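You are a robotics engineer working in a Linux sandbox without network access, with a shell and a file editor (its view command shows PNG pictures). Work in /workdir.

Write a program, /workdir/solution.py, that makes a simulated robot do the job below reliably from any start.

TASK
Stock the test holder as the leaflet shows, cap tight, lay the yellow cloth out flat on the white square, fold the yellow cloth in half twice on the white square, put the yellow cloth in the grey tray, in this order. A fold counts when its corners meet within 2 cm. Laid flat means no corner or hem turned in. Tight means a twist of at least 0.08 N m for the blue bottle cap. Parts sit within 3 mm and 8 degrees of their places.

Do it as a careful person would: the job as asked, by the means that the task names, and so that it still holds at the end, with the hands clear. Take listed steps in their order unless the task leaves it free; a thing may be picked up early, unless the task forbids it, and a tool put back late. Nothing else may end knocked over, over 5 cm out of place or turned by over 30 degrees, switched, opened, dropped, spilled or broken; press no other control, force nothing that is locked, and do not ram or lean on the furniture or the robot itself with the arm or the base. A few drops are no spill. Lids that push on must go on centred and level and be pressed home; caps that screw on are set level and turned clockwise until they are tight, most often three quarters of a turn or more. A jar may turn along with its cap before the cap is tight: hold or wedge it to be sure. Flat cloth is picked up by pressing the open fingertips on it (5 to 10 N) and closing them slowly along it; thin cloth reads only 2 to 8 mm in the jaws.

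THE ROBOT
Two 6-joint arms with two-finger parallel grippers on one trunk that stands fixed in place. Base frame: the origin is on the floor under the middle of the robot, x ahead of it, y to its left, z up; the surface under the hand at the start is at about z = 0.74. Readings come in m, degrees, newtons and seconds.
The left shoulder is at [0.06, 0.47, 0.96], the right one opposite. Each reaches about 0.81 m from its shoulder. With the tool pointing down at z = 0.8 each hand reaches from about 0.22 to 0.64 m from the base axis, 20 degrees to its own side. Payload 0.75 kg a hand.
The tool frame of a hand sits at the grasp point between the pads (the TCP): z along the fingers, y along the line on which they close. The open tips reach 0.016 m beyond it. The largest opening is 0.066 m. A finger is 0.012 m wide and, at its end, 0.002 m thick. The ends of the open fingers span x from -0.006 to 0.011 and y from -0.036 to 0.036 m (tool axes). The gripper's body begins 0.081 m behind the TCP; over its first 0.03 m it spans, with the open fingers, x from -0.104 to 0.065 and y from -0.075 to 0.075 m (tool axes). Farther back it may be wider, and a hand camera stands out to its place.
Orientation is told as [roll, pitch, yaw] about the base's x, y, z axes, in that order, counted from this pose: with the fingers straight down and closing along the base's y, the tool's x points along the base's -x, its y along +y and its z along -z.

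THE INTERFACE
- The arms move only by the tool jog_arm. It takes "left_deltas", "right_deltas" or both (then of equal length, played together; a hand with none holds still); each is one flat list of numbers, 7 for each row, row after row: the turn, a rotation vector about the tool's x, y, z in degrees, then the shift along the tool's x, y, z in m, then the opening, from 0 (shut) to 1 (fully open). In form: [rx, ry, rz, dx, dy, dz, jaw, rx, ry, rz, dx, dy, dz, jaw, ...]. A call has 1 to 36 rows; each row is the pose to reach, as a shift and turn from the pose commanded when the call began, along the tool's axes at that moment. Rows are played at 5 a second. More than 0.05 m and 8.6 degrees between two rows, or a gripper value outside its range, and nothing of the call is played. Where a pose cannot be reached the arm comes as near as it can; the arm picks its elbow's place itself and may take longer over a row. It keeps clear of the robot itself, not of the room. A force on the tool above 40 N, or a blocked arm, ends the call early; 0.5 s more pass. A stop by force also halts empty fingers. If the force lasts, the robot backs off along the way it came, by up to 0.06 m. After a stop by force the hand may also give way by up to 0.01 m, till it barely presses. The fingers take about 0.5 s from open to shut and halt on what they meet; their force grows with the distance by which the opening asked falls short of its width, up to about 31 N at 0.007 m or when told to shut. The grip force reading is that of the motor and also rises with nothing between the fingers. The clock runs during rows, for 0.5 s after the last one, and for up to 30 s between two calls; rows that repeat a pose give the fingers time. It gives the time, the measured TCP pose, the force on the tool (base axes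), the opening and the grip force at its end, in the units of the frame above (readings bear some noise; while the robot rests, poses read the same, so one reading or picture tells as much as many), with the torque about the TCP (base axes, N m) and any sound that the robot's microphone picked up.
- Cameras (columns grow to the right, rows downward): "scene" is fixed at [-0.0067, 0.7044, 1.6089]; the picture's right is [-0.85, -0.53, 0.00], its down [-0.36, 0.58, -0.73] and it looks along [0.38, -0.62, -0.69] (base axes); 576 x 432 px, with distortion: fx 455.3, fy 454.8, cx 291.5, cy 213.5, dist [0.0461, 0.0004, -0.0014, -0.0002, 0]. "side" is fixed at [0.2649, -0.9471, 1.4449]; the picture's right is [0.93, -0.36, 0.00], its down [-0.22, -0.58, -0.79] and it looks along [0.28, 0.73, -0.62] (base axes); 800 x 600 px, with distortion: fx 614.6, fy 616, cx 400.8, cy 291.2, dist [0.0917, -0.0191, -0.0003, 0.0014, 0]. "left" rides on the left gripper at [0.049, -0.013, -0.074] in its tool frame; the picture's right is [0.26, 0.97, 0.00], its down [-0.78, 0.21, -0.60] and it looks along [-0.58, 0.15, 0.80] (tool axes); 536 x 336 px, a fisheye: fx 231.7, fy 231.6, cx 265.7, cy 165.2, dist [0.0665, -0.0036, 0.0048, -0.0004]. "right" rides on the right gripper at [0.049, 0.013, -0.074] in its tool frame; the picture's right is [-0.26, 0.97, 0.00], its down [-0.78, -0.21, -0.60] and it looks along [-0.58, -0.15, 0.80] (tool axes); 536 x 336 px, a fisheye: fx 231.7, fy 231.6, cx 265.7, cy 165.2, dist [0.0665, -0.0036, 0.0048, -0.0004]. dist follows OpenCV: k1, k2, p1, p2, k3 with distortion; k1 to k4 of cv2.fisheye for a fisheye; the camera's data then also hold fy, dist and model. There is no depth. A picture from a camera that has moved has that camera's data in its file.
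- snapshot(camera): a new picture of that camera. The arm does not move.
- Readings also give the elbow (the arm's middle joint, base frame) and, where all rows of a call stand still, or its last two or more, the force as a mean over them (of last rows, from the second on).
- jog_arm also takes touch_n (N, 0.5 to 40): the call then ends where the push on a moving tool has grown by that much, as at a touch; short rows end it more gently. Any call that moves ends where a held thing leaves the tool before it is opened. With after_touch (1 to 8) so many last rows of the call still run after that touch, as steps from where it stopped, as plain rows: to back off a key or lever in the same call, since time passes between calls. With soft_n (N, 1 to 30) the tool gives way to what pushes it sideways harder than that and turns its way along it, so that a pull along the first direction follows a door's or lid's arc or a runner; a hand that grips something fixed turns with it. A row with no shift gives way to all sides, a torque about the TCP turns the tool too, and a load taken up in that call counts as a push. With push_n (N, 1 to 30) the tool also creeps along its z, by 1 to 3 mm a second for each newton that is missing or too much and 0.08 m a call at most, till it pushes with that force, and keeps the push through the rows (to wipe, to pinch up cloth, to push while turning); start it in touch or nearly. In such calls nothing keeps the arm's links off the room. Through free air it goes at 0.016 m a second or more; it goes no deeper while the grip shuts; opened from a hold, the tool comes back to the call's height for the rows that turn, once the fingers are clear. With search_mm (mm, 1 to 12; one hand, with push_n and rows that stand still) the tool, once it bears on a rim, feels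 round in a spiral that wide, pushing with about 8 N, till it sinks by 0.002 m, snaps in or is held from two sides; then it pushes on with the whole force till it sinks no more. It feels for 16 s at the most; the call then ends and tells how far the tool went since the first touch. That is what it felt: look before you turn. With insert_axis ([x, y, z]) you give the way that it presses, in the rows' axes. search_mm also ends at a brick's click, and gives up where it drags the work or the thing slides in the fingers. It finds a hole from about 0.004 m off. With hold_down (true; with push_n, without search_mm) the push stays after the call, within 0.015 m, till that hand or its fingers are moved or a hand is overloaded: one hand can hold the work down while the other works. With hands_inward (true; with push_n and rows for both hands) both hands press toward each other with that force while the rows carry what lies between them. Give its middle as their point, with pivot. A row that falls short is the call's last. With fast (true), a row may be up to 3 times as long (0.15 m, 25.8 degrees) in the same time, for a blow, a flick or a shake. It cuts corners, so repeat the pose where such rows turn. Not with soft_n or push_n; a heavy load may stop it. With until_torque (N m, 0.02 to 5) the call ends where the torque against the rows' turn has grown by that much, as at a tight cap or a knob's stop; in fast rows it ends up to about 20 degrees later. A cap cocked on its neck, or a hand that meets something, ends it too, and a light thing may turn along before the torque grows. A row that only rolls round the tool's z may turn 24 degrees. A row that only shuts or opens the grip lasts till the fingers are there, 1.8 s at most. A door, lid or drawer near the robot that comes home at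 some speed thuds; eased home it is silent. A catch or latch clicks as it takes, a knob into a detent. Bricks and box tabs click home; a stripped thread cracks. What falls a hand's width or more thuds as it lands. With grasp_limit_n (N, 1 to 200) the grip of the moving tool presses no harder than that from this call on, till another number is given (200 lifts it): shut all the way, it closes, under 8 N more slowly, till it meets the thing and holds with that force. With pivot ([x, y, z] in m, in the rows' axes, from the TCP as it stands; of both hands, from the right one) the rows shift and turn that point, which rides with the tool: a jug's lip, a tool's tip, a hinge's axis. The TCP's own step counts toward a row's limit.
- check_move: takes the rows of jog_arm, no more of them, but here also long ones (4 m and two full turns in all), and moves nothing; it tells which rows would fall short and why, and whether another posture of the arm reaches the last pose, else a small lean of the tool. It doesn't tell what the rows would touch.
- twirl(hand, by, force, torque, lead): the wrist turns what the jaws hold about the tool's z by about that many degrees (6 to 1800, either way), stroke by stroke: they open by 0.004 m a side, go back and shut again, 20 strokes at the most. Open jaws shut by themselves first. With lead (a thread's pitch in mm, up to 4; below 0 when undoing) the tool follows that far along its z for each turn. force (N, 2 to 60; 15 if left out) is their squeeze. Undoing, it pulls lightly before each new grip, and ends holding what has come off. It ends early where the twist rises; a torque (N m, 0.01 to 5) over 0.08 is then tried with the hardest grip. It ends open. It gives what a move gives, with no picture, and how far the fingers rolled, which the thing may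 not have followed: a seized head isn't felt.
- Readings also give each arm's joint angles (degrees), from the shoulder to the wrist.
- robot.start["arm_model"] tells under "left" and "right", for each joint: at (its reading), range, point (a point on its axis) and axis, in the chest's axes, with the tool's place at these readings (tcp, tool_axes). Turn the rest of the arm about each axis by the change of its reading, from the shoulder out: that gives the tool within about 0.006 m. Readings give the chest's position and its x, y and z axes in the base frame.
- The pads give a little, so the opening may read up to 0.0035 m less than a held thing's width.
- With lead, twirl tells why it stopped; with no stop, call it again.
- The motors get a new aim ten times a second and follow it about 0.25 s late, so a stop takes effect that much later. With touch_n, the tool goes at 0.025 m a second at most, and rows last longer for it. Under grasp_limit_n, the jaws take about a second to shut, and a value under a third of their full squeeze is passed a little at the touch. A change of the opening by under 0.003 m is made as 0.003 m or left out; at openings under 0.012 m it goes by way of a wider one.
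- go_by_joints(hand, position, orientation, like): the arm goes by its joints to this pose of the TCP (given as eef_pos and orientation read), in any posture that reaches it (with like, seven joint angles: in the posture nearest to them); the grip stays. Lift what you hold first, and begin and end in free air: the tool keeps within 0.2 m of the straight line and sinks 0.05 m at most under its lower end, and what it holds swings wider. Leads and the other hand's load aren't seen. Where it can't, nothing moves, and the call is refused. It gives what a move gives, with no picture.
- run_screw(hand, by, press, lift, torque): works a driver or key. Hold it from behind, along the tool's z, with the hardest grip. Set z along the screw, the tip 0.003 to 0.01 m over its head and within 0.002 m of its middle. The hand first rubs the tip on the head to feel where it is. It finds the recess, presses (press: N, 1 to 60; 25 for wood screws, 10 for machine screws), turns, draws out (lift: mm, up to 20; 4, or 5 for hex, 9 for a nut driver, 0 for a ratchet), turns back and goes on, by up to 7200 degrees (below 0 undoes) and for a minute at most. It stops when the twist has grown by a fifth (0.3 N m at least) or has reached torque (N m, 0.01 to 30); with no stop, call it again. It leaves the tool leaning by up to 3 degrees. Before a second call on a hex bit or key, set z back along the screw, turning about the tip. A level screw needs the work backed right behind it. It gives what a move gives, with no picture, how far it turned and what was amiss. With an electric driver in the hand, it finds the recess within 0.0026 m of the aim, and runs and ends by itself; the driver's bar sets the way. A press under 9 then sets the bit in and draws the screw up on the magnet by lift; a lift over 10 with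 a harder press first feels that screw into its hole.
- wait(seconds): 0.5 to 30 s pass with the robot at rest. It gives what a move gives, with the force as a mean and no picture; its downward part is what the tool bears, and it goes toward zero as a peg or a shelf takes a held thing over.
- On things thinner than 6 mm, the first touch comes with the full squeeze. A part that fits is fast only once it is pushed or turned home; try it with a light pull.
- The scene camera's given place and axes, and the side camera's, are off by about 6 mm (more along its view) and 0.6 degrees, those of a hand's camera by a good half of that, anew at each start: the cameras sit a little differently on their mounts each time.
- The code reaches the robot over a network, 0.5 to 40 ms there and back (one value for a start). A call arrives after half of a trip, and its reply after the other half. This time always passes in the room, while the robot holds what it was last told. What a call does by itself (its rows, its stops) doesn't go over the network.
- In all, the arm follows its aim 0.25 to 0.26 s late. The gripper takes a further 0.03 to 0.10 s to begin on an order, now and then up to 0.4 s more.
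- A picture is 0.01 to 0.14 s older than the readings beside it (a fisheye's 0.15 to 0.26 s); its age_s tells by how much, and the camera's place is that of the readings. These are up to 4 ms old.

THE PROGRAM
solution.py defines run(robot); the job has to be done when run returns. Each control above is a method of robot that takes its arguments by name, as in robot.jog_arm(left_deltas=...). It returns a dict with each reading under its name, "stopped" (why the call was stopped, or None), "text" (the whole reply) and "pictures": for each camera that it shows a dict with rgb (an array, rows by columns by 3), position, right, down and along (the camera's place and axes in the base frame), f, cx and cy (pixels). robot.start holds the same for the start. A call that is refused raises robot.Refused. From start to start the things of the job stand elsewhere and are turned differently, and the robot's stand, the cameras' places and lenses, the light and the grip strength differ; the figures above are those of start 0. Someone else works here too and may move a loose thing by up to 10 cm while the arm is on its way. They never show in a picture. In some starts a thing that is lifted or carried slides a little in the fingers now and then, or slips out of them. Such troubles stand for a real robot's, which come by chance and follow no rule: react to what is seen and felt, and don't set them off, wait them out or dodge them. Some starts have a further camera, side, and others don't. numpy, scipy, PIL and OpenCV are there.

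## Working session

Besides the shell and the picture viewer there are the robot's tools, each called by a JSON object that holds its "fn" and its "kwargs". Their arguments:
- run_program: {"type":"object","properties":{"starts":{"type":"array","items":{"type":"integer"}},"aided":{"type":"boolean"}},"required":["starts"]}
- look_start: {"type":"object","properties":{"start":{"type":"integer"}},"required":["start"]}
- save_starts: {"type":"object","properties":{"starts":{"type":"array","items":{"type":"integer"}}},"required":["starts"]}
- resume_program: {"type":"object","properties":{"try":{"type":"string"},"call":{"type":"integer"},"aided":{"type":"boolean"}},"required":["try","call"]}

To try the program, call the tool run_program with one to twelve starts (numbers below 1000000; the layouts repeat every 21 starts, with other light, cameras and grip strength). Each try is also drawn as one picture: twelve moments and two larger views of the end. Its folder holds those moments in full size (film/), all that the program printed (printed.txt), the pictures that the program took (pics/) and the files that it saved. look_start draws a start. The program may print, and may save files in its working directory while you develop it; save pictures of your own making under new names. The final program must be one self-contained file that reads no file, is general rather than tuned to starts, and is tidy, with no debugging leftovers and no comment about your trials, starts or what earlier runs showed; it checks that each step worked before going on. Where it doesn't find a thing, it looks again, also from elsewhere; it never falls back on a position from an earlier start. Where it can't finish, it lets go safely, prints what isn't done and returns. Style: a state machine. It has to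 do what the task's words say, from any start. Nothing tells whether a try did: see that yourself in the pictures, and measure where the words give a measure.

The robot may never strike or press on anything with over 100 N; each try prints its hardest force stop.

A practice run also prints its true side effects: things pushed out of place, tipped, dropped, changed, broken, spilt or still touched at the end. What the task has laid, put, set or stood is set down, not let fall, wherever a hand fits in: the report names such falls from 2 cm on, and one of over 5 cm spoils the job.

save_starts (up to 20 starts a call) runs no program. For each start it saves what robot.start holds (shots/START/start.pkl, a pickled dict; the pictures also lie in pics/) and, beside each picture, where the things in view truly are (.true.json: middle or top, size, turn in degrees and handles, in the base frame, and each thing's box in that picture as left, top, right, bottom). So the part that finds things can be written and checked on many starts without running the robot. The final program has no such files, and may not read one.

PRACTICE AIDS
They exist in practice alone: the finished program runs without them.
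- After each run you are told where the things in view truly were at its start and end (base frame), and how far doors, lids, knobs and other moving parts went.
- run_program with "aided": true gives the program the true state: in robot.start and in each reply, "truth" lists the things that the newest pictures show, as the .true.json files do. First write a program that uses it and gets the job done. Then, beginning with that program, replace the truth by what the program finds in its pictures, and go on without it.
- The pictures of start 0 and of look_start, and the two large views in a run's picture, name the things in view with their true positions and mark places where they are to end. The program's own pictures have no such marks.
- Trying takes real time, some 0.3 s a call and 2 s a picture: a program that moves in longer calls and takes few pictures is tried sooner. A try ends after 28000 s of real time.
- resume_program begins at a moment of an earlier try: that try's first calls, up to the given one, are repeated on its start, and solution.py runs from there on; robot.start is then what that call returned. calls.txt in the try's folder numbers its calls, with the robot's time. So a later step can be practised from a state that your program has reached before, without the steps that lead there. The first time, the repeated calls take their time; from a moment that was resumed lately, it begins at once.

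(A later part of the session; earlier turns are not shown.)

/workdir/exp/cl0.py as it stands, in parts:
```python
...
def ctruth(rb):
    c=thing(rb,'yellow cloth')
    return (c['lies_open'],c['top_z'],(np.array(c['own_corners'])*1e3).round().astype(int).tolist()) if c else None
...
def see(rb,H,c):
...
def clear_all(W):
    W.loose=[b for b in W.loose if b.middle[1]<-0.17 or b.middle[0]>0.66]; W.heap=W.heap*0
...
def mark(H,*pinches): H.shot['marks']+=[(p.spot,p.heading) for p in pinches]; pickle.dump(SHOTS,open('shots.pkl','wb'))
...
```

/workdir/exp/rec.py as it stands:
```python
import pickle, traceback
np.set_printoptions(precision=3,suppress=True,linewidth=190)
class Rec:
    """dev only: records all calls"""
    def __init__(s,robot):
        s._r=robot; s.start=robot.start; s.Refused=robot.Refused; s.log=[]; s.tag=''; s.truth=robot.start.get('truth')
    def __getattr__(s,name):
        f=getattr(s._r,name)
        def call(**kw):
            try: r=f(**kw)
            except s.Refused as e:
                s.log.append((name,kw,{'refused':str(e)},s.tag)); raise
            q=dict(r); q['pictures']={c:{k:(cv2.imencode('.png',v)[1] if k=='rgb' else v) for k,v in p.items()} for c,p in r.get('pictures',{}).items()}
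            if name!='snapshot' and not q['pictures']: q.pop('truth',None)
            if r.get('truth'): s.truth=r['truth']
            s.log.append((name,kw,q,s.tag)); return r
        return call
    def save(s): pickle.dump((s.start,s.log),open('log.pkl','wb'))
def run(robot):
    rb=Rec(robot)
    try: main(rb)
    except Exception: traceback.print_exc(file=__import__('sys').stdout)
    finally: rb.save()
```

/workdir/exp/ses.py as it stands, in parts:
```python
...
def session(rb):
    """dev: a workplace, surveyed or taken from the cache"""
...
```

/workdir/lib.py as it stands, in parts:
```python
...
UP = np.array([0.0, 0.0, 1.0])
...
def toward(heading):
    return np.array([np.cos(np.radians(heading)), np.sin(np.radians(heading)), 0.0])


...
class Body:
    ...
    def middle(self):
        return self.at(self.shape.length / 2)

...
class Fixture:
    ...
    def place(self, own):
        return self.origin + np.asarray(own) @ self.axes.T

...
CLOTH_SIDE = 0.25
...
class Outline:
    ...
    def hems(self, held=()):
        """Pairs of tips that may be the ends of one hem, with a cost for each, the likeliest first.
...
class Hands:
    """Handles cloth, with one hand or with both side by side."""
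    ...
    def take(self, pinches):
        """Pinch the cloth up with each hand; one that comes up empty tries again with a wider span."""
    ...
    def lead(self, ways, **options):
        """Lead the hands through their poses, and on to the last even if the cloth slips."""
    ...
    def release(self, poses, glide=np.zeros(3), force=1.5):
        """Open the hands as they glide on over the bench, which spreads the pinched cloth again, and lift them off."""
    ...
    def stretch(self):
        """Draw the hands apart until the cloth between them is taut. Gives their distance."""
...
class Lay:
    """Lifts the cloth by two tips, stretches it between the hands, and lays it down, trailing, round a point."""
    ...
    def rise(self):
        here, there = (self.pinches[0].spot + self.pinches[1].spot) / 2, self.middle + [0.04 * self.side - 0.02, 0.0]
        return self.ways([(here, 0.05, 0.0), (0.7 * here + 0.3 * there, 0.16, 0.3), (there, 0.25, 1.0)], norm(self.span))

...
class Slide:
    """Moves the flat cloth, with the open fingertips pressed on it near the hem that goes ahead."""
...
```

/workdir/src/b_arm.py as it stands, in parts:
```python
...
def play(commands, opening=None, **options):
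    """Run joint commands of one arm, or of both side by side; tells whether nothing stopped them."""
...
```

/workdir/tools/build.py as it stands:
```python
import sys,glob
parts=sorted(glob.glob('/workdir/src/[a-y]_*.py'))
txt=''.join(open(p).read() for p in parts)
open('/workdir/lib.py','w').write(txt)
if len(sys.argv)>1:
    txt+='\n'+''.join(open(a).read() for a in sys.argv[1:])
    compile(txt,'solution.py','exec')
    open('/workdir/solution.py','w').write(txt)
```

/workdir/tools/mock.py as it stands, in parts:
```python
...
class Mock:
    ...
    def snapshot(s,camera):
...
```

{"fn": "run_program", "kwargs": {"starts": [5,26,47,68,9,30], "aided": true}}

```text
start 5: the program ran to its end; ended at 335 s after 195 calls; force stops 0; side effects: none; picture: runs/025_start5/film.png
truly, at the start (base frame, m): cleaner bottle middle [0.637, -0.376, 0.776], turned -72.0 degrees; black loupe middle [0.616, -0.499, 0.755], turned 135.0 degrees; orange brush middle [0.564, -0.127, 0.745], turned -179.0 degrees; green test cell middle [0.54, -0.357, 0.765], turned 7.0 degrees; green test cell middle [0.657, -0.323, 0.765], turned 22.0 degrees; green test cell middle [0.514, -0.209, 0.765], turned 102.0 degrees; blue bottle cap middle [0.66, -0.197, 0.747], turned -155.0 degrees; yellow cloth middle [0.39, -0.141, 0.76], its own corners [[0.358, -0.048, 0.741], [0.304, -0.153, 0.748], [0.351, -0.224, 0.741], [0.462, -0.125, 0.741]], 32% lying open; white square top [0.435, 0.09, 0.74], turned -90.0 degrees; grey tray top [0.355, -0.458, 0.743], turned -93.0 degrees; grey tray middle [0.355, -0.458, 0.751], turned -93.0 degrees; green safe speaker middle [0.347, -0.586, 0.756], turned -90.0 degrees; silver power switch middle [0.305, -0.586,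 0.757], turned -90.0 degrees
truly, at the end (base frame, m): cleaner bottle middle [0.637, -0.376, 0.776], turned -72.0 degrees; black loupe middle [0.616, -0.499, 0.755], turned 135.0 degrees; orange brush middle [0.523, -0.114, 0.745], turned -2.0 degrees; green test cell middle [0.54, -0.357, 0.765], turned 7.0 degrees; green test cell middle [0.657, -0.323, 0.765], turned 22.0 degrees; green test cell middle [0.514, -0.209, 0.765], turned 102.0 degrees; blue bottle cap middle [0.66, -0.197, 0.747], turned -155.0 degrees; yellow cloth middle [0.432, 0.021, 0.743], its own corners [[0.319, 0.148, 0.743], [0.361, -0.1, 0.742], [0.555, -0.108, 0.747], [0.55, 0.129, 0.741]], 89% lying open; white square top [0.435, 0.09, 0.74], turned -90.0 degrees; grey tray top [0.355, -0.458, 0.743], turned -93.0 degrees; blue t-shirt middle [0.505, 0.417, 0.757], its own corners (two of the hem, then the upper outer ends) [[0.35, 0.239, 0.767], [0.602, 0.361, 0.796], [0.644, 0.41, 0.799], [0.304, 0.541, 0.744]], the middle of its top edge [0.587, 0.537, 0.757], 30% lying open; grey tray middle [0.355, -0.458, 0.751], turned -93.0 degrees

start 26: the program ran to its end; ended at 307 s after 173 calls; force stops 0; side effects: none; picture: runs/025_start26/film.png
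truly, at the start (base frame, m): cleaner bottle middle [0.637, -0.376, 0.776], turned -72.0 degrees; black loupe middle [0.616, -0.499, 0.755], turned 135.0 degrees; orange brush middle [0.564, -0.127, 0.745], turned -179.0 degrees; green test cell middle [0.54, -0.357, 0.765], turned 7.0 degrees; green test cell middle [0.657, -0.323, 0.765], turned 22.0 degrees; green test cell middle [0.514, -0.209, 0.765], turned 102.0 degrees; blue bottle cap middle [0.66, -0.197, 0.747], turned -155.0 degrees; yellow cloth middle [0.39, -0.141, 0.76], its own corners [[0.358, -0.048, 0.741], [0.304, -0.153, 0.748], [0.351, -0.224, 0.741], [0.462, -0.125, 0.741]], 32% lying open; white square top [0.435, 0.09, 0.74], turned -90.0 degrees; grey tray top [0.355, -0.458, 0.743], turned -93.0 degrees; grey tray middle [0.355, -0.458, 0.751], turned -93.0 degrees; silver power switch middle [0.305, -0.586, 0.757], turned -90.0 degrees; green safe speaker middle [0.347, -0.586, 0.756], turned -90.0 degrees; silver power switch middle [0.305, -0.622, 0.757], turned -90.0 degrees; green safe speaker middle [0.347, -0.622, 0.756], turned -90.0 degrees; white parts board middle [0.325, -0.64, 0.747], turned -90.0 degrees
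truly, at the end (base frame, m): cleaner bottle middle [0.637, -0.376, 0.776], turned -72.0 degrees; black loupe middle [0.616, -0.499, 0.755], turned 135.0 degrees; orange brush middle [0.512, -0.134, 0.745], turned 180.0 degrees; green test cell middle [0.54, -0.357, 0.765], turned 7.0 degrees; green test cell middle [0.657, -0.323, 0.765], turned 22.0 degrees; green test cell middle [0.514, -0.209, 0.765], turned 102.0 degrees; blue bottle cap middle [0.66, -0.197, 0.747], turned -155.0 degrees; yellow cloth middle [0.419, 0.02, 0.743], its own corners [[0.513, 0.15, 0.741], [0.295, 0.148, 0.741], [0.299, -0.106, 0.741], [0.517, -0.102, 0.742]], 89% lying open; white square top [0.435, 0.09, 0.74], turned -90.0 degrees; grey tray top [0.355, -0.458, 0.743], turned -93.0 degrees; blue t-shirt middle [0.505, 0.417, 0.757], its own corners (two of the hem, then the upper outer ends) [[0.35, 0.239, 0.767], [0.602, 0.361, 0.796], [0.644, 0.41, 0.799], [0.304, 0.541, 0.744]], the middle of its top edge [0.587, 0.537, 0.757], 30% lying open; grey tray middle [0.355, -0.458, 0.751], turned -93.0 degrees

start 47: the program ran to its end; ended at 299 s after 162 calls; force stops 0; side effects: none; picture: runs/025_start47/film.png
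truly, at the start (base frame, m): cleaner bottle middle [0.637, -0.376, 0.776], turned -72.0 degrees; black loupe middle [0.616, -0.499, 0.755], turned 135.0 degrees; orange brush middle [0.564, -0.127, 0.745], turned -179.0 degrees; green test cell middle [0.54, -0.357, 0.765], turned 7.0 degrees; green test cell middle [0.657, -0.323, 0.765], turned 22.0 degrees; green test cell middle [0.514, -0.209, 0.765], turned 102.0 degrees; blue bottle cap middle [0.66, -0.197, 0.747], turned -155.0 degrees; yellow cloth middle [0.39, -0.141, 0.76], its own corners [[0.358, -0.048, 0.741], [0.304, -0.153, 0.748], [0.351, -0.224, 0.741], [0.462, -0.125, 0.741]], 32% lying open; white square top [0.435, 0.09, 0.74], turned -90.0 degrees; grey tray top [0.355, -0.458, 0.743], turned -93.0 degrees; grey tray middle [0.355, -0.458, 0.751], turned -93.0 degrees; green safe speaker middle [0.347, -0.586, 0.756], turned -90.0 degrees; silver power switch middle [0.305, -0.586, 0.757], turned -90.0 degrees; green safe speaker middle [0.347, -0.622, 0.756], turned -90.0 degrees; silver power switch middle [0.305, -0.622, 0.757], turned -90.0 degrees; white parts board middle [0.325, -0.64, 0.747], turned -90.0 degrees
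truly, at the end (base frame, m): cleaner bottle middle [0.637, -0.376, 0.776], turned -72.0 degrees; black loupe middle [0.616, -0.499, 0.755], turned 135.0 degrees; orange brush middle [0.557, -0.127, 0.745], turned 1.0 degrees; green test cell middle [0.54, -0.357, 0.765], turned 7.0 degrees; green test cell middle [0.657, -0.323, 0.765], turned 22.0 degrees; green test cell middle [0.514, -0.209, 0.765], turned 102.0 degrees; blue bottle cap middle [0.66, -0.197, 0.747], turned -155.0 degrees; yellow cloth middle [0.444, 0.012, 0.742], its own corners [[0.352, 0.146, 0.741], [0.32, -0.1, 0.741], [0.558, -0.118, 0.751], [0.569, 0.123, 0.741]], 91% lying open; white square top [0.435, 0.09, 0.74], turned -90.0 degrees; grey tray top [0.355, -0.458, 0.743], turned -93.0 degrees; blue t-shirt middle [0.505, 0.417, 0.757], its own corners (two of the hem, then the upper outer ends) [[0.35, 0.239, 0.767], [0.602, 0.361, 0.796], [0.644, 0.41, 0.799], [0.304, 0.541, 0.744]], the middle of its top edge [0.587, 0.537, 0.757], 30% lying open; grey tray middle [0.355, -0.458, 0.751], turned -93.0 degrees

start 68: the program ran to its end; ended at 408 s after 214 calls; force stops 0; side effects: none; picture: runs/025_start68/film.png
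truly, at the start (base frame, m): cleaner bottle middle [0.637, -0.376, 0.776], turned -72.0 degrees; black loupe middle [0.616, -0.499, 0.755], turned 135.0 degrees; orange brush middle [0.564, -0.127, 0.745], turned -179.0 degrees; green test cell middle [0.54, -0.357, 0.765], turned 7.0 degrees; green test cell middle [0.657, -0.323, 0.765], turned 22.0 degrees; green test cell middle [0.514, -0.209, 0.765], turned 102.0 degrees; blue bottle cap middle [0.66, -0.197, 0.747], turned -155.0 degrees; yellow cloth middle [0.39, -0.141, 0.76], its own corners [[0.358, -0.048, 0.741], [0.304, -0.153, 0.748], [0.351, -0.224, 0.741], [0.462, -0.125, 0.741]], 32% lying open; white square top [0.435, 0.09, 0.74], turned -90.0 degrees; grey tray top [0.355, -0.458, 0.743], turned -93.0 degrees; grey tray middle [0.355, -0.458, 0.751], turned -93.0 degrees; green safe speaker middle [0.347, -0.586, 0.756], turned -90.0 degrees; silver power switch middle [0.305, -0.586, 0.757], turned -90.0 degrees; green safe speaker middle [0.347, -0.622, 0.756], turned -90.0 degrees; silver power switch middle [0.305, -0.622, 0.757], turned -90.0 degrees; white parts board middle [0.325, -0.64, 0.747], turned -90.0 degrees
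truly, at the end (base frame, m): cleaner bottle middle [0.637, -0.376, 0.776], turned -72.0 degrees; black loupe middle [0.616, -0.499, 0.755], turned 135.0 degrees; orange brush middle [0.667, -0.122, 0.745], turned -179.0 degrees; green test cell middle [0.54, -0.357, 0.765], turned 7.0 degrees; green test cell middle [0.657, -0.323, 0.765], turned 22.0 degrees; green test cell middle [0.514, -0.209, 0.765], turned 102.0 degrees; blue bottle cap middle [0.66, -0.197, 0.747], turned -155.0 degrees; yellow cloth middle [0.425, 0.034, 0.742], its own corners [[0.314, 0.151, 0.741], [0.32, -0.096, 0.741], [0.565, -0.081, 0.741], [0.525, 0.169, 0.75]], 91% lying open; white square top [0.435, 0.09, 0.74], turned -90.0 degrees; grey tray top [0.355, -0.458, 0.743], turned -93.0 degrees; blue t-shirt middle [0.505, 0.417, 0.757], its own corners (two of the hem, then the upper outer ends) [[0.35, 0.239, 0.767], [0.602, 0.361, 0.796], [0.644, 0.41, 0.799], [0.304, 0.541, 0.744]], the middle of its top edge [0.587, 0.537, 0.757], 30% lying open; grey tray middle [0.355, -0.458, 0.751], turned -93.0 degrees

start 9: the program ran to its end; ended at 158 s after 98 calls; force stops 0; side effects: none; picture: runs/025_start9/film.png
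truly, at the start (base frame, m): cleaner bottle middle [0.559, -0.221, 0.776], turned 163.0 degrees; black loupe middle [0.621, 0.003, 0.755], turned -69.0 degrees; orange brush middle [0.639, -0.094, 0.745], turned 164.0 degrees; green test cell middle [0.58, -0.318, 0.765], turned 53.0 degrees; green test cell middle [0.538, -0.13, 0.765], turned 150.0 degrees; green test cell middle [0.666, -0.165, 0.765], turned -96.0 degrees; blue bottle cap middle [0.671, -0.452, 0.747], turned -171.0 degrees; yellow cloth middle [0.414, -0.223, 0.757], its own corners [[0.374, -0.148, 0.741], [0.335, -0.24, 0.748], [0.38, -0.318, 0.746], [0.501, -0.217, 0.741]], 31% lying open; white square top [0.435, 0.09, 0.74], turned -90.0 degrees; grey tray top [0.357, -0.426, 0.743], turned -83.0 degrees; folded blue t-shirt middle [0.454, 0.736, 0.769], turned -89.0 degrees; folded blue t-shirt middle [0.459, 0.742, 0.75], turned -91.0 degrees; grey tray middle [0.357, -0.426, 0.751], turned -83.0 degrees; blue t-shirt middle [0.505, 0.417, 0.757], its own corners (two of the hem, then the upper outer ends) [[0.35, 0.239, 0.767], [0.602, 0.361, 0.796], [0.644, 0.41, 0.799], [0.304, 0.541, 0.744]], the middle of its top edge [0.587, 0.537, 0.757], 30% lying open; silver power switch middle [0.305, -0.586, 0.757], turned -90.0 degrees; green safe speaker middle [0.347, -0.586, 0.756], turned -90.0 degrees
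truly, at the end (base frame, m): cleaner bottle middle [0.559, -0.221, 0.776], turned 163.0 degrees; black loupe middle [0.621, 0.003, 0.755], turned -69.0 degrees; orange brush middle [0.639, -0.094, 0.745], turned 164.0 degrees; green test cell middle [0.58, -0.318, 0.765], turned 53.0 degrees; green test cell middle [0.538, -0.13, 0.765], turned 150.0 degrees; green test cell middle [0.666, -0.165, 0.765], turned -96.0 degrees; blue bottle cap middle [0.671, -0.452, 0.747], turned -171.0 degrees; yellow cloth middle [0.419, 0.022, 0.742], its own corners [[0.291, 0.151, 0.741], [0.299, -0.095, 0.741], [0.537, -0.108, 0.749], [0.518, 0.137, 0.741]], 92% lying open; white square top [0.435, 0.09, 0.74], turned -90.0 degrees; grey tray top [0.357, -0.426, 0.743], turned -83.0 degrees; blue t-shirt middle [0.505, 0.417, 0.757], its own corners (two of the hem, then the upper outer ends) [[0.35, 0.239, 0.767], [0.602, 0.361, 0.796], [0.644, 0.41, 0.799], [0.304, 0.541, 0.744]], the middle of its top edge [0.587, 0.537, 0.757], 30% lying open; grey tray middle [0.357, -0.426, 0.751], turned -83.0 degrees

start 30: the program ran to its end; ended at 341 s after 191 calls; force stops 0; side effects: none; picture: runs/025_start30/film.png
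truly, at the start (base frame, m): cleaner bottle middle [0.559, -0.221, 0.776], turned 163.0 degrees; black loupe middle [0.621, 0.003, 0.755], turned -69.0 degrees; orange brush middle [0.639, -0.094, 0.745], turned 164.0 degrees; green test cell middle [0.58, -0.318, 0.765], turned 53.0 degrees; green test cell middle [0.538, -0.13, 0.765], turned 150.0 degrees; green test cell middle [0.666, -0.165, 0.765], turned -96.0 degrees; blue bottle cap middle [0.671, -0.452, 0.747], turned -171.0 degrees; yellow cloth middle [0.414, -0.223, 0.757], its own corners [[0.374, -0.148, 0.741], [0.335, -0.24, 0.748], [0.38, -0.318, 0.746], [0.501, -0.217, 0.741]], 31% lying open; white square top [0.435, 0.09, 0.74], turned -90.0 degrees; grey tray top [0.357, -0.426, 0.743], turned -83.0 degrees; folded blue t-shirt middle [0.454, 0.736, 0.769], turned -89.0 degrees; blue t-shirt middle [0.505, 0.417, 0.757], its own corners (two of the hem, then the upper outer ends) [[0.35, 0.239, 0.767], [0.602, 0.361, 0.796], [0.644, 0.41, 0.799], [0.304, 0.541, 0.744]], the middle of its top edge [0.587, 0.537, 0.757], 30% lying open; grey tray middle [0.357, -0.426, 0.751], turned -83.0 degrees; yellow box middle [0.7, 0.645, 0.752], turned -86.0 degrees; green safe speaker middle [0.347, -0.586, 0.756], turned -90.0 degrees; silver power switch middle [0.305, -0.586, 0.757], turned -90.0 degrees
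truly, at the end (base frame, m): cleaner bottle middle [0.559, -0.221, 0.776], turned 163.0 degrees; black loupe middle [0.621, 0.003, 0.755], turned -69.0 degrees; orange brush middle [0.639, -0.094, 0.745], turned 164.0 degrees; green test cell middle [0.58, -0.318, 0.765], turned 53.0 degrees; green test cell middle [0.538, -0.13, 0.765], turned 150.0 degrees; green test cell middle [0.666, -0.165, 0.765], turned -96.0 degrees; blue bottle cap middle [0.671, -0.452, 0.747], turned -171.0 degrees; yellow cloth middle [0.437, 0.017, 0.744], its own corners [[0.344, 0.136, 0.741], [0.321, -0.082, 0.741], [0.53, -0.113, 0.741], [0.553, 0.136, 0.74]], 86% lying open; white square top [0.435, 0.09, 0.74], turned -90.0 degrees; grey tray top [0.357, -0.426, 0.743], turned -83.0 degrees; blue t-shirt middle [0.505, 0.417, 0.757], its own corners (two of the hem, then the upper outer ends) [[0.35, 0.239, 0.767], [0.602, 0.361, 0.796], [0.644, 0.41, 0.799], [0.304, 0.541, 0.744]], the middle of its top edge [0.587, 0.537, 0.757], 30% lying open; grey tray middle [0.357, -0.426, 0.751], turned -83.0 degrees
```

```bash
cd /workdir; for s in 5 26 47 68 9 30; do echo == $s; grep -v "true\|^start\|no lay" runs/025_start$s/out.txt | sed 's/np.float64//g; s/array//g; s/  */ /g; s/\.0,/,/g; s/\.0\]/]/g' | cut -c1-190 | awk '/took/{sub(/.*\]\)\] /,""); printf " T%s", $0; next} /area/{printf "\n%s %s %s",$1,$2,$4; next} /lay|tow/{printf " %s %s",$1,$2; next} {printf " %s",$0}' | sed "s/'left'/L/g; s/'right'/R/g"; echo; done; python3 tools/sh.py 7 228 025_start5 025_start26 025_start47 025_start68 025_start9 025_start30
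```

```text
== 5

13 10.3 0.32 tow left T[(L, 0.0027, 2.2)]
36 43.7 0.48 lay 3.4  lead stopped stopped in row 4 (right hand): the held thing left the tool; the commanded pose is now the measured one [(0.0024, 10.6), (0, 0.0)] T[(L, 0.0024, 10.9), (R, 0, 0.1)] T[(R, 0.0017, 21.1)]  stretch 0.208 0.32 0.0022 0.0017
77 108.3 0.41 lay 2.6 T[(L, 0.0022, 7.9), (R, 0.0022, 4.1)]  stretch 0.179 0.194 0.0022 0.0022
103 158.6 0.88 lay 1.5 T[(L, 0.0022, 7.5), (R, 0.0021, 9.2)]  stretch 0.209 0.228 0.0022 0.0021
129 206.8 0.92 lay 3.7 T[(L, 0.0017, 21.2), (R, 0.0088, 20.7)]  stretch 0.212 0.229 0.0017 0.0088
155 255.8 1.01 lay 1.9  bear stopped [(0.0071, 0.1), (0.0071, 1.7)] T[(L, 0, 16.7), (R, 0, 16.5)] T[(L, 0.002, 21.2)] T[(R, 0.0022, 9.1)]  stretch 0.228 0.232 0.002 0.0022
195 334.4 0.91
== 26

13 10.4 0.31 tow left T[(L, 0.0031, 32.8)]
36 43.1 0.39 lay 3.2  bear stopped [(0.0264, 1.8), (0.0264, 0.4)]  bear stopped [(0.0136, 2.0), (0.0136, 0.8)]  bear stopped [(0.0056, 0.0), (0.0059, 0.5)] T[(L, 0.0015, 33.0), (R, 0.0015, 33.5)]  stretch 0.168 0.186 0.0015 0.0015
67 101.9 0.78 lay 0.8 T[(L, 0.0022, 15.9), (R, 0.0019, 14.0)]  stretch 0.228 0.244 0.0022 0.0019
95 154.0 0.83 lay 3.1 T[(L, 0.0118, 20.6), (R, 0.0019, 13.5)]  stretch 0.2 0.22 0.0118 0.0019
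121 210.7 0.92 lay 1.3 T[(L, 0.0022, 14.7), (R, 0.0022, 9.5)]  stretch 0.229 0.24 0.0022 0.0022
147 260.4 0.92 lay 1.3 T[(L, 0.009, 31.7), (R, 0.0105, 31.3)]  stretch 0.217 0.237 0.009 0.0105
173 306.0 0.93
== 47

13 10.2 0.31 tow left T[(L, 0.0019, 11.2)]
38 48.3 0.48 lay 2.0 T[(L, 0.0019, 33.1), (R, 0.0023, 13.4)]  stretch 0.182 0.191 0.0019 0.0023
64 105.9 0.71 lay 2.3 FAILED Blocked('the left arm is in the way of the other')
80 136.0 0.71 lay 2.3 FAILED Blocked('the left arm is in the way of the other')
96 165.4 0.71 lay 2.7 T[(L, 0.0023, 10.8), (R, 0, 25.8)] T[(R, 0.0019, 15.6)]  stretch 0.152 0.166 0.0023 0.0019
130 241.2 0.92 lay 1.2 T[(L, 0.0019, 11.1), (R, 0, 26.0)] T[(R, 0.0019, 23.2)]  stretch 0.233 0.243 0.0023 0.0019
162 298.0 0.95
== 68

13 10.4 0.31 tow left T[(L, 0.0029, 19.6)]
36 53.4 0.4 lay 2.0  bear stopped [(0.031, 0.8), (0.0297, 1.1)]  bear stopped [(0.0202, 1.0), (0.0164, 0.4)]  bear stopped [(0.0104, 0.3), (0.0086, 0.1)] T[(L, 0.002, 25.7), (R, 0.0018, 25.9)]  stretch 0.159 0.219 0.002 0.0018
70 117.3 0.87 lay 2.4 T[(L, 0.002, 10.4), (R, 0, 23.1)] T[(R, 0, 23.0)] FAILED Moved('the fingers did not get hold of the cloth')
103 175.2 0.89 lay 2.4  bear stopped [(0.0295, 2.4), (0.0301, 1.2)]  bear stopped [(0.0137, 0.1), (0.0133, 0.0)] T[(L, 0.0018, 8.1), (R, 0.0022, 11.3)]  stretch 0.204 0.236 0.0018 0.0022
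134 247.2 0.9 lay 2.6  bear stopped [(0.0308, 0.5), (0.031, 1.1)]  lead stopped stopped in row 4 (right hand): the held thing left the tool; the commanded pose is now the measured one [(0, 3.2), (0, 2.0)] T[(L, 0, 3.1), (R, 0, 1.6)]  bear stopped [(0.0068, 0.1)] T[(L, 0.0018, 28.9)] T[(R, 0.0022, 11.7)]  stretch 0.22 0.224 0.0018 0.0022
176 334.9 0.81 lay 1.0  bear stopped [(0.031, 1.5), (0.0308, 0.5)]  lead stopped stopped in row 4 (left hand): the held thing left the tool; the commanded pose is now the measured one [(0, 22.6), (0.0022, 9.8)] T[(L, 0, 23.1), (R, 0.0022, 9.2)]  bear stopped [(0.036, 0.2)]  bear stopped [(0.0115, 0.0)] T[(L, 0.002, 28.9)]  stretch 0.229 0.239 0.002 0.0022
214 406.5 0.94
== 9

13 10.8 0.29 tow right T[(R, 0.002, 9.2)]
36 47.2 0.52 lay 3.7  bear stopped [(0.019, 1.6), (0.0207, 0.1)] T[(L, 0, 26.1), (R, 0.0017, 33.2)] T[(L, 0.002, 33.1)]  stretch 0.2 0.226 0.0024 0.0017
72 108.9 0.64 lay 2.0 T[(L, 0.0017, 33.0), (R, 0.002, 8.0)]  stretch 0.211 0.224 0.0017 0.002
98 156.8 0.96
== 30

13 11.0 0.3 tow right  bear stopped [(0.0371, 0.0)] T[(R, 0.0027, 33.1)]
38 47.5 0.46 lay 3.4 T[(L, 0.002, 13.0), (R, 0.002, 16.2)]  stretch 0.166 0.225 0.002 0.002
67 98.6 0.74 lay 1.5  bear stopped [(0.0228, 0.9), (0.0224, 1.2)]  bear stopped [(0.0116, 1.4), (0.0109, 1.4)] T[(L, 0.002, 32.8), (R, 0.002, 32.3)]  stretch 0.223 0.234 0.002 0.002
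97 148.6 0.92 lay 2.1 T[(L, 0.0017, 33.2), (R, 0, 25.8)] T[(R, 0.0017, 33.0)]  stretch 0.164 0.164 0.0017 0.0017
128 218.9 0.8 lay 3.5 T[(L, 0.0017, 32.8), (R, 0.002, 15.0)]  stretch 0.166 0.184 0.0017 0.002
156 276.9 0.94 lay 1.9  bear stopped [(0.0333, 1.3), (0.0343, 1.2)]  bear stopped [(0.0245, 1.3), (0.0269, 0.0)]  bear stopped [(0.0126, 1.4), (0.0153, 0.1)] T[(L, 0.0017, 28.0), (R, 0.0017, 30.2)]  stretch 0.206 0.21 0.0017 0.0017
191 340.1 0.88
```

View /workdir/view/a.png

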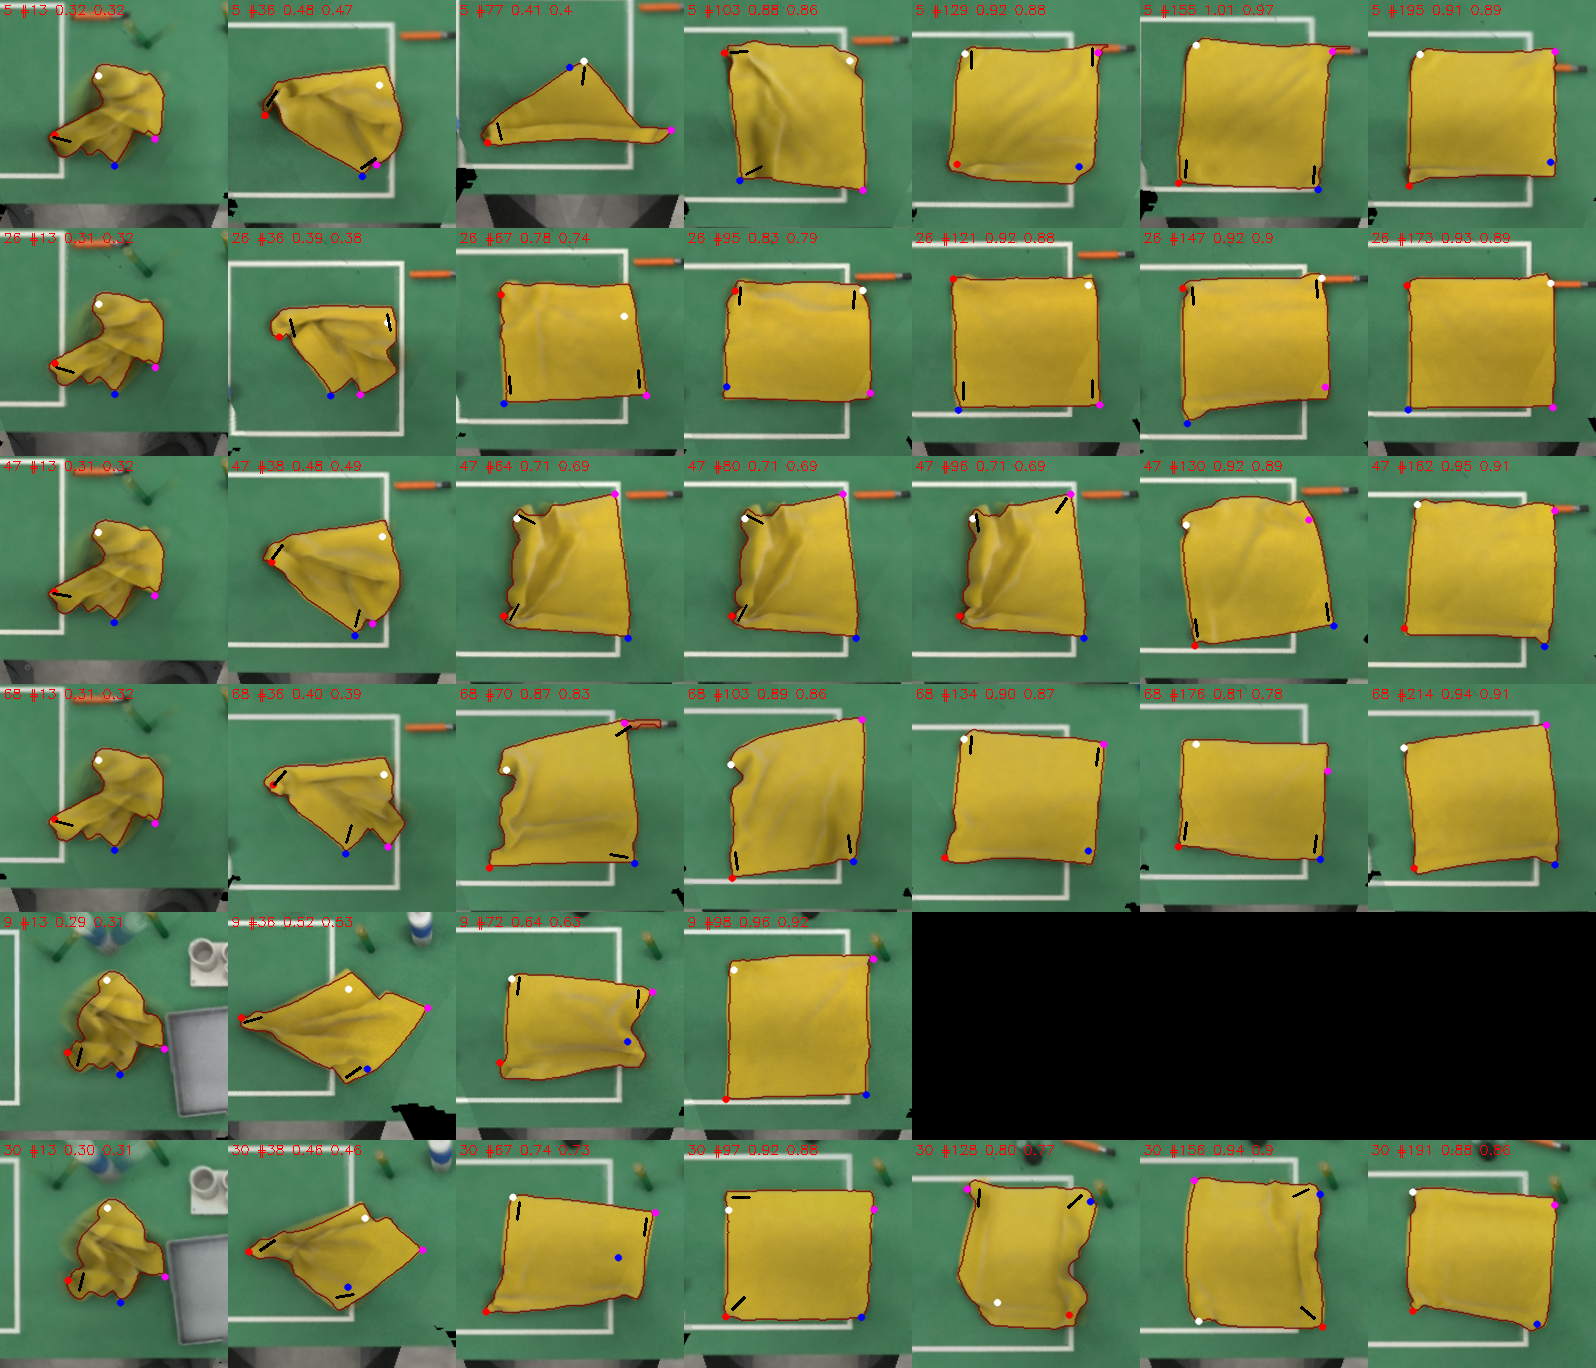

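```bash
cd /workdir && for s in 5 47 68 30; do echo == $s; grep "took\|   lay " runs/025_start$s/out.txt | sed 's/np.float64//g; s/array//g; s/  */ /g; s/\.0,/,/g; s/\.0\]/]/g; s/\[(.left.*right., /R /; s/side.*//' | cut -c1-150; done | sed -n '1,70p'
```

```text
== 5
 took 0.032 4.0 [10] [(0.0094, 12, [-1, -2, 5])] [('left', 0.0027, 2.2)]
 lay 3.4 1.8 [(([0.456, 0.146]), 58), (([ 0.342, -0.024]), 36)] 
 took 0.032 4.0 [10, 10] [(0.0025, 11, [1, 1, 2]), (0, 11, [4, -5, 0])] R 0, 0.1)]
 took 0.048 4.0 [13] [(0.0018, 12, [2, -4, -0])] [('right', 0.0017, 21.1)]
 lay 2.6 4.2 [(([0.348, 0.166]), 104), (([0.446, 0.018]), 81)] 
 took 0.032 4.0 [13, 11] [(0.0022, 16, [-5, -4, 2]), (0.0034, 12, [-2, 3, 2])] R 0.0022, 4.1)]
 lay 1.5 2.5 [(([0.546, 0.12 ]), 6), (([0.338, 0.094]), 28)] 
 took 0.032 4.0 [10, 9] [(0.0025, 11, [-0, -3, 2]), (0.0028, 12, [3, -1, 1])] R 0.0021, 9.2)]
 lay 3.7 1.5 [(([0.54, 0.11]), 92), (([ 0.546, -0.102]), 92)] 
 took 0.032 4.0 [12, 11] [(0.0017, 13, [-3, -2, 2]), (0.009, 15, [-6, 1, 1])] R 0.0088, 20.7)]
 lay 1.9 0.7 [(([0.322, 0.156]), 88), (([ 0.312, -0.068]), 88)] 
 took 0.032 4.0 [16, 11] [(0.002, 14, [2, 1, 2]), (0.0015, 12, [1, -2, -0])] R 0, 16.5)]
 took 0.048 4.0 [22] [(0.0021, 19, [1, -0, 2])] [('left', 0.002, 21.2)]
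 took 0.048 4.0 [16] [(0.0022, 14, [2, -2, -0])] [('right', 0.0022, 9.1)]
== 47
 took 0.032 6.0 [18] [(0.003, 17, [0, -1, 6])] [('left', 0.0019, 11.2)]
 lay 2.0 2.5 [(([0.45 , 0.126]), 52), (([ 0.334, -0.014]), 254)] 
 took 0.032 6.0 [17, 13] [(0.0034, 17, [-0, -1, 4]), (0.0023, 12, [1, -1, 1])] R 0.0023, 13.4)]
 lay 2.3 5.2 [(([0.524, 0.094]), -28), (([0.362, 0.116]), 62)] 
 lay 2.3 5.0 [(([0.524, 0.094]), -29), (([0.36 , 0.116]), 61)] 
 lay 2.7 2.8 [(([0.518, 0.104]), 99), (([ 0.548, -0.044]), 54)] 
 took 0.032 6.0 [15, 13] [(0.0034, 15, [-2, -0, 3]), (0, 12, [3, -2, 3])] R 0, 25.8)]
 took 0.048 6.0 [12] [(0.0023, 13, [4, -3, 3])] [('right', 0.0019, 15.6)]
 lay 1.2 0.8 [(([0.326, 0.106]), 277), (([ 0.354, -0.124]), 277)] 
 took 0.032 6.0 [18, 17] [(0.0103, 19, [-3, -3, 4]), (0, 14, [3, -1, 2])] R 0, 26.0)]
 took 0.048 6.0 [18] [(0.0019, 16, [1, 0, 2])] [('right', 0.0019, 23.2)]
== 68
 took 0.04 5.0 [15] [(0.009, 14, [0, -0, 5])] [('left', 0.0029, 19.6)]
 lay 2.0 2.4 [(([0.478, 0.142]), 51), (([0.38, 0.02]), 253)] 
 took 0.04 5.0 [14, 14] [(0.0022, 15, [0, 0, 2]), (0.0018, 14, [1, -1, 1])] R 0.0018, 25.9)]
 lay 2.4 5.2 [(([ 0.334, -0.076]), 349), (([ 0.554, -0.084]), 394)] 
 took 0.04 5.0 [14, 18] [(0.0077, 14, [-1, -3, 5]), (0, 18, [13, -14, 10])] R 0, 23.1)]
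 took 0.056 5.0 [14] [(0, 15, [13, -16, 3])] [('right', 0, 23.0)]
 lay 2.4 1.1 [(([0.322, 0.116]), 98), (([ 0.352, -0.082]), 278)] 
 took 0.04 5.0 [13, 12] [(0.0081, 19, [-1, -1, 3]), (0.0025, 13, [2, -0, 2])] R 0.0022, 11.3)]
 lay 2.6 1.0 [(([0.554, 0.104]), 84), (([ 0.534, -0.118]), 84)] 
 took 0.04 5.0 [15, 12] [(0, 16, [-0, -2, 4]), (0, 13, [0, 0, 2])] R 0, 1.6)]
 took 0.056 5.0 [14] [(0.0018, 16, [-3, -5, 4])] [('left', 0.0018, 28.9)]
 took 0.056 5.0 [24] [(0.0025, 21, [-2, 3, 2])] [('right', 0.0022, 11.7)]
 lay 1.0 0.9 [(([0.368, 0.146]), 85), (([ 0.344, -0.082]), 85)] 
 took 0.04 5.0 [16, 12] [(0.0049, 20, [-2, -1, 3]), (0.0094, 15, [1, -1, 1])] R 0.0022, 9.2)]
 took 0.056 5.0 [18] [(0.002, 16, [-0, -0, 3])] [('left', 0.002, 28.9)]
== 30
 took 0.044 4.0 [13] [(0.0027, 12, [6, -3, 2])] [('right', 0.0027, 33.1)]
 lay 3.4 3.5 [(([0.414, 0.084]), 36), (([ 0.326, -0.052]), 13)] 
 took 0.044 4.0 [11, 12] [(0.0031, 12, [0, -1, 2]), (0.002, 12, [-1, 3, 2])] R 0.002, 16.2)]
 lay 1.5 0.7 [(([0.498, 0.098]), 83), (([ 0.47 , -0.124]), 83)] 
 took 0.044 4.0 [11, 10] [(0.002, 13, [-0, -1, 2]), (0.002, 12, [1, -1, 1])] R 0.002, 32.3)]
 lay 2.1 3.4 [(([0.512, 0.128]), 0), (([0.326, 0.132]), 45)] 
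 took 0.044 4.0 [13, 10] [(0.0082, 11, [1, -0, 3]), (0, 10, [2, 0, 3])] R 0, 25.8)]
 took 0.06 4.0 [9] [(0.0017, 11, [11, -5, 3])] [('right', 0.0017, 33.0)]
 lay 3.5 2.8 [(([0.55 , 0.098]), 87), (([ 0.544, -0.07 ]), 42)] 
 took 0.044 4.0 [10, 10] [(0.0065, 14, [-3, -4, 4]), (0.002, 11, [5, -6, 3])] R 0.002, 15.0)]
 lay 1.9 4.0 [(([ 0.316, -0.084]), 317), (([ 0.526, -0.072]), 384)] 
 took 0.044 4.0 [12, 11] [(0.0017, 12, [2, -0, 4]), (0.0017, 13, [1, -1, 2])] R 0.0017, 30.2)]
```

```bash
cd /workdir && cat > exp/c3.py <<'E'
def wshots(H,label):
    rb=H.place.robot; rb.tag=label
    for a in H.place.arms[:1]: rb.snapshot(camera=a.hand)
    rb.snapshot(camera='side' if 'side' in rb.start['pictures'] else 'scene')
    rb.tag=''; print('   ',label,len(rb.log),ctruth(rb))
def lay_variant(L,mode,shots=True):
    H=L.hands; s=L.side; o=H.OPENING
    H.take(L.pinches); H.lead(L.rise(),step=0.035); width=H.stretch()+0.002
    end=L.middle[0]-s*(CLOTH_SIDE/2-0.008-o); start=np.clip(end+s*0.3,0.25,0.6)
    back,h,glide=dict(v1=(0.015,0.028,0.0),v2=(0.015,0.028,0.03),v4=(0.0,0.012,0.0))[mode]
    st=[(start,0.28),(start-s*0.02,0.21),(end+s*0.05,0.06),(end,h),(end+s*back,0.003),(end+s*back,0.0)]
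    ways=L.ways([([x,L.middle[1]],z,1.0) for x,z in st],width)
    H.lead({a:w[:4] for a,w in ways.items()},step=0.028)
    if shots: wshots(H,mode+' low')
    if mode=='v4':
        play({a:[a.command]*3 for a in ways},o+0.01)
        H.lead({a:[(w[3][0]+UP*0.07,w[3][1])] for a,w in ways.items()},step=0.02)
    else:
        H.lead({a:w[4:5] for a,w in ways.items()},step=0.01)
        if shots: wshots(H,mode+' down')
        H.release({a:w[-1] for a,w in ways.items()},toward(0)*-s*glide)
    if shots: wshots(H,mode+' off')
def best_lay(H,O,home):
    best=None
    for cost,a,b in O.hems(H.left_at)[:5]:
        try: L=Lay(H,O,a,b,home)
        except Failed: continue
        if not best or cost+L.cost*0.5<best[0]: best=cost+L.cost*0.5,L
    L=best[1]; mark(H,*L.pinches); print('   lay',[(p.spot,round(p.heading)) for p in L.pinches],L.side); return L
def main(rb):
    W=session(rb); H=Hands(W); clear_all(W); H.OPENING=0.04; home=np.array([0.42,0.04])
    O=see(rb,H,np.array([0.41,0.02]))
    Slide(H,O,O.centre+[-0.05,0]).run(); O=see(rb,H,O.centre+[-0.05,0])
    Slide(H,O,O.centre+[0.02,0.07]).run(); O=see(rb,H,O.centre+[0.02,0.07])
    for mode in ('v1','v2','v4'):
        try: lay_variant(best_lay(H,O,home),mode)
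        except Failed as e: print('FAILED',e)
        O=see(rb,H,home)
E
python3 tools/build.py exp/rec.py exp/ses.py exp/cl0.py exp/c3.py && python3 tools/mock.py 30 "[rect([0.41,0.02],0.23,0.25)]" | cut -c1-200 | grep -v took
```

```text
start 30 bench 0.7379 [('bottle', [0.561, -0.22, 0.774]), ('cell', [0.583, -0.317, 0.762]), ('cell', [0.669, -0.164, 0.761]), ('cap', [0.674, -0.451, 0.745]), ('cell', [0.541, -0.128, 0.762]), ('loupe
13 10.0 area 0.88 True [0.409 0.02 ] [228. 242.] [0. 0. 0. 0.] 
    true (0.31, 0.798, [[374, -148, 741], [335, -240, 748], [380, -318, 746], [501, -217, 741]])
     slid [-12.069   6.378  -0.086] [0 0 0] None
32 32.5 area 0.88 True [0.409 0.02 ] [228. 242.] [0. 0. 0. 0.] 
    true (0.31, 0.798, [[374, -148, 741], [335, -240, 748], [380, -318, 746], [501, -217, 741]])
     slid [-3.669 11.354 -0.108] [0 0 0] None
51 52.2 area 0.89 True [0.409 0.021] [228. 244.] [0. 0. 0. 0.] 
    true (0.31, 0.798, [[374, -148, 741], [335, -240, 748], [380, -318, 746], [501, -217, 741]])
   lay [(array([0.496, 0.136]), 90), (array([ 0.496, -0.094]), 90)] -1.0
     stretch 0.23 0.332 0.002 0.002
    v1 low 67 (0.31, 0.798, [[374, -148, 741], [335, -240, 748], [380, -318, 746], [501, -217, 741]])
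    v1 down 70 (0.31, 0.798, [[374, -148, 741], [335, -240, 748], [380, -318, 746], [501, -217, 741]])
    v1 off 76 (0.31, 0.798, [[374, -148, 741], [335, -240, 748], [380, -318, 746], [501, -217, 741]])
88 95.9 area 0.88 True [0.409 0.02 ] [228. 242.] [0. 0. 0. 0.] 
    true (0.31, 0.798, [[374, -148, 741], [335, -240, 748], [380, -318, 746], [501, -217, 741]])
   lay [(array([0.496, 0.134]), 90), (array([ 0.496, -0.094]), 90)] -1.0
     stretch 0.228 0.33 0.002 0.002
    v2 low 104 (0.31, 0.798, [[374, -148, 741], [335, -240, 748], [380, -318, 746], [501, -217, 741]])
    v2 down 107 (0.31, 0.798, [[374, -148, 741], [335, -240, 748], [380, -318, 746], [501, -217, 741]])
    v2 off 113 (0.31, 0.798, [[374, -148, 741], [335, -240, 748], [380, -318, 746], [501, -217, 741]])
125 139.8 area 0.88 True [0.409 0.02 ] [228. 242.] [0. 0. 0. 0.] 
    true (0.31, 0.798, [[374, -148, 741], [335, -240, 748], [380, -318, 746], [501, -217, 741]])
   lay [(array([0.496, 0.134]), 90), (array([ 0.496, -0.094]), 90)] -1.0
     stretch 0.228 0.33 0.002 0.002
    v4 low 141 (0.31, 0.798, [[374, -148, 741], [335, -240, 748], [380, -318, 746], [501, -217, 741]])
    v4 off 145 (0.31, 0.798, [[374, -148, 741], [335, -240, 748], [380, -318, 746], [501, -217, 741]])
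157 180.6 area 0.88 True [0.409 0.02 ] [228. 242.] [0. 0. 0. 0.] 
    true (0.31, 0.798, [[374, -148, 741], [335, -240, 748], [380, -318, 746], [501, -217, 741]])

min gap 0.027524019493743827
```

{"fn": "resume_program", "kwargs": {"try": "025_start30", "call": 97, "aided": true}}

```text
start 30: the program ran to its end; ended at 397 s after 162 calls; force stops 0; side effects: none; picture: runs/026_start30/film.png
truly, at the start (base frame, m): cleaner bottle middle [0.559, -0.221, 0.776], turned 163.0 degrees; black loupe middle [0.621, 0.003, 0.755], turned -69.0 degrees; orange brush middle [0.639, -0.094, 0.745], turned 164.0 degrees; green test cell middle [0.58, -0.318, 0.765], turned 53.0 degrees; green test cell middle [0.538, -0.13, 0.765], turned 150.0 degrees; green test cell middle [0.666, -0.165, 0.765], turned -96.0 degrees; blue bottle cap middle [0.671, -0.452, 0.747], turned -171.0 degrees; yellow cloth middle [0.414, -0.223, 0.757], its own corners [[0.374, -0.148, 0.741], [0.335, -0.24, 0.748], [0.38, -0.318, 0.746], [0.501, -0.217, 0.741]], 31% lying open; white square top [0.435, 0.09, 0.74], turned -90.0 degrees; grey tray top [0.357, -0.426, 0.743], turned -83.0 degrees; folded blue t-shirt middle [0.454, 0.736, 0.769], turned -89.0 degrees; blue t-shirt middle [0.505, 0.417, 0.757], its own corners (two of the hem, then the upper outer ends) [[0.35, 0.239, 0.767], [0.602, 0.361, 0.796], [0.644, 0.41, 0.799], [0.304, 0.541, 0.744]], the middle of its top edge [0.587, 0.537, 0.757], 30% lying open; grey tray middle [0.357, -0.426, 0.751], turned -83.0 degrees; yellow box middle [0.7, 0.645, 0.752], turned -86.0 degrees; green safe speaker middle [0.347, -0.586, 0.756], turned -90.0 degrees; silver power switch middle [0.305, -0.586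, 0.757], turned -90.0 degrees
truly, at the end (base frame, m): cleaner bottle middle [0.559, -0.221, 0.776], turned 163.0 degrees; black loupe middle [0.621, 0.003, 0.755], turned -69.0 degrees; orange brush middle [0.639, -0.094, 0.745], turned 164.0 degrees; green test cell middle [0.58, -0.318, 0.765], turned 53.0 degrees; green test cell middle [0.538, -0.13, 0.765], turned 150.0 degrees; green test cell middle [0.666, -0.165, 0.765], turned -96.0 degrees; blue bottle cap middle [0.671, -0.452, 0.747], turned -171.0 degrees; yellow cloth middle [0.409, 0.043, 0.743], its own corners [[0.29, 0.174, 0.748], [0.284, -0.081, 0.741], [0.511, -0.084, 0.741], [0.49, 0.165, 0.741]], 87% lying open; white square top [0.435, 0.09, 0.74], turned -90.0 degrees; grey tray top [0.357, -0.426, 0.743], turned -83.0 degrees; blue t-shirt middle [0.505, 0.417, 0.757], its own corners (two of the hem, then the upper outer ends) [[0.35, 0.239, 0.767], [0.602, 0.361, 0.796], [0.644, 0.41, 0.799], [0.304, 0.541, 0.744]], the middle of its top edge [0.587, 0.537, 0.757], 30% lying open; grey tray middle [0.357, -0.426, 0.751], turned -83.0 degrees
```

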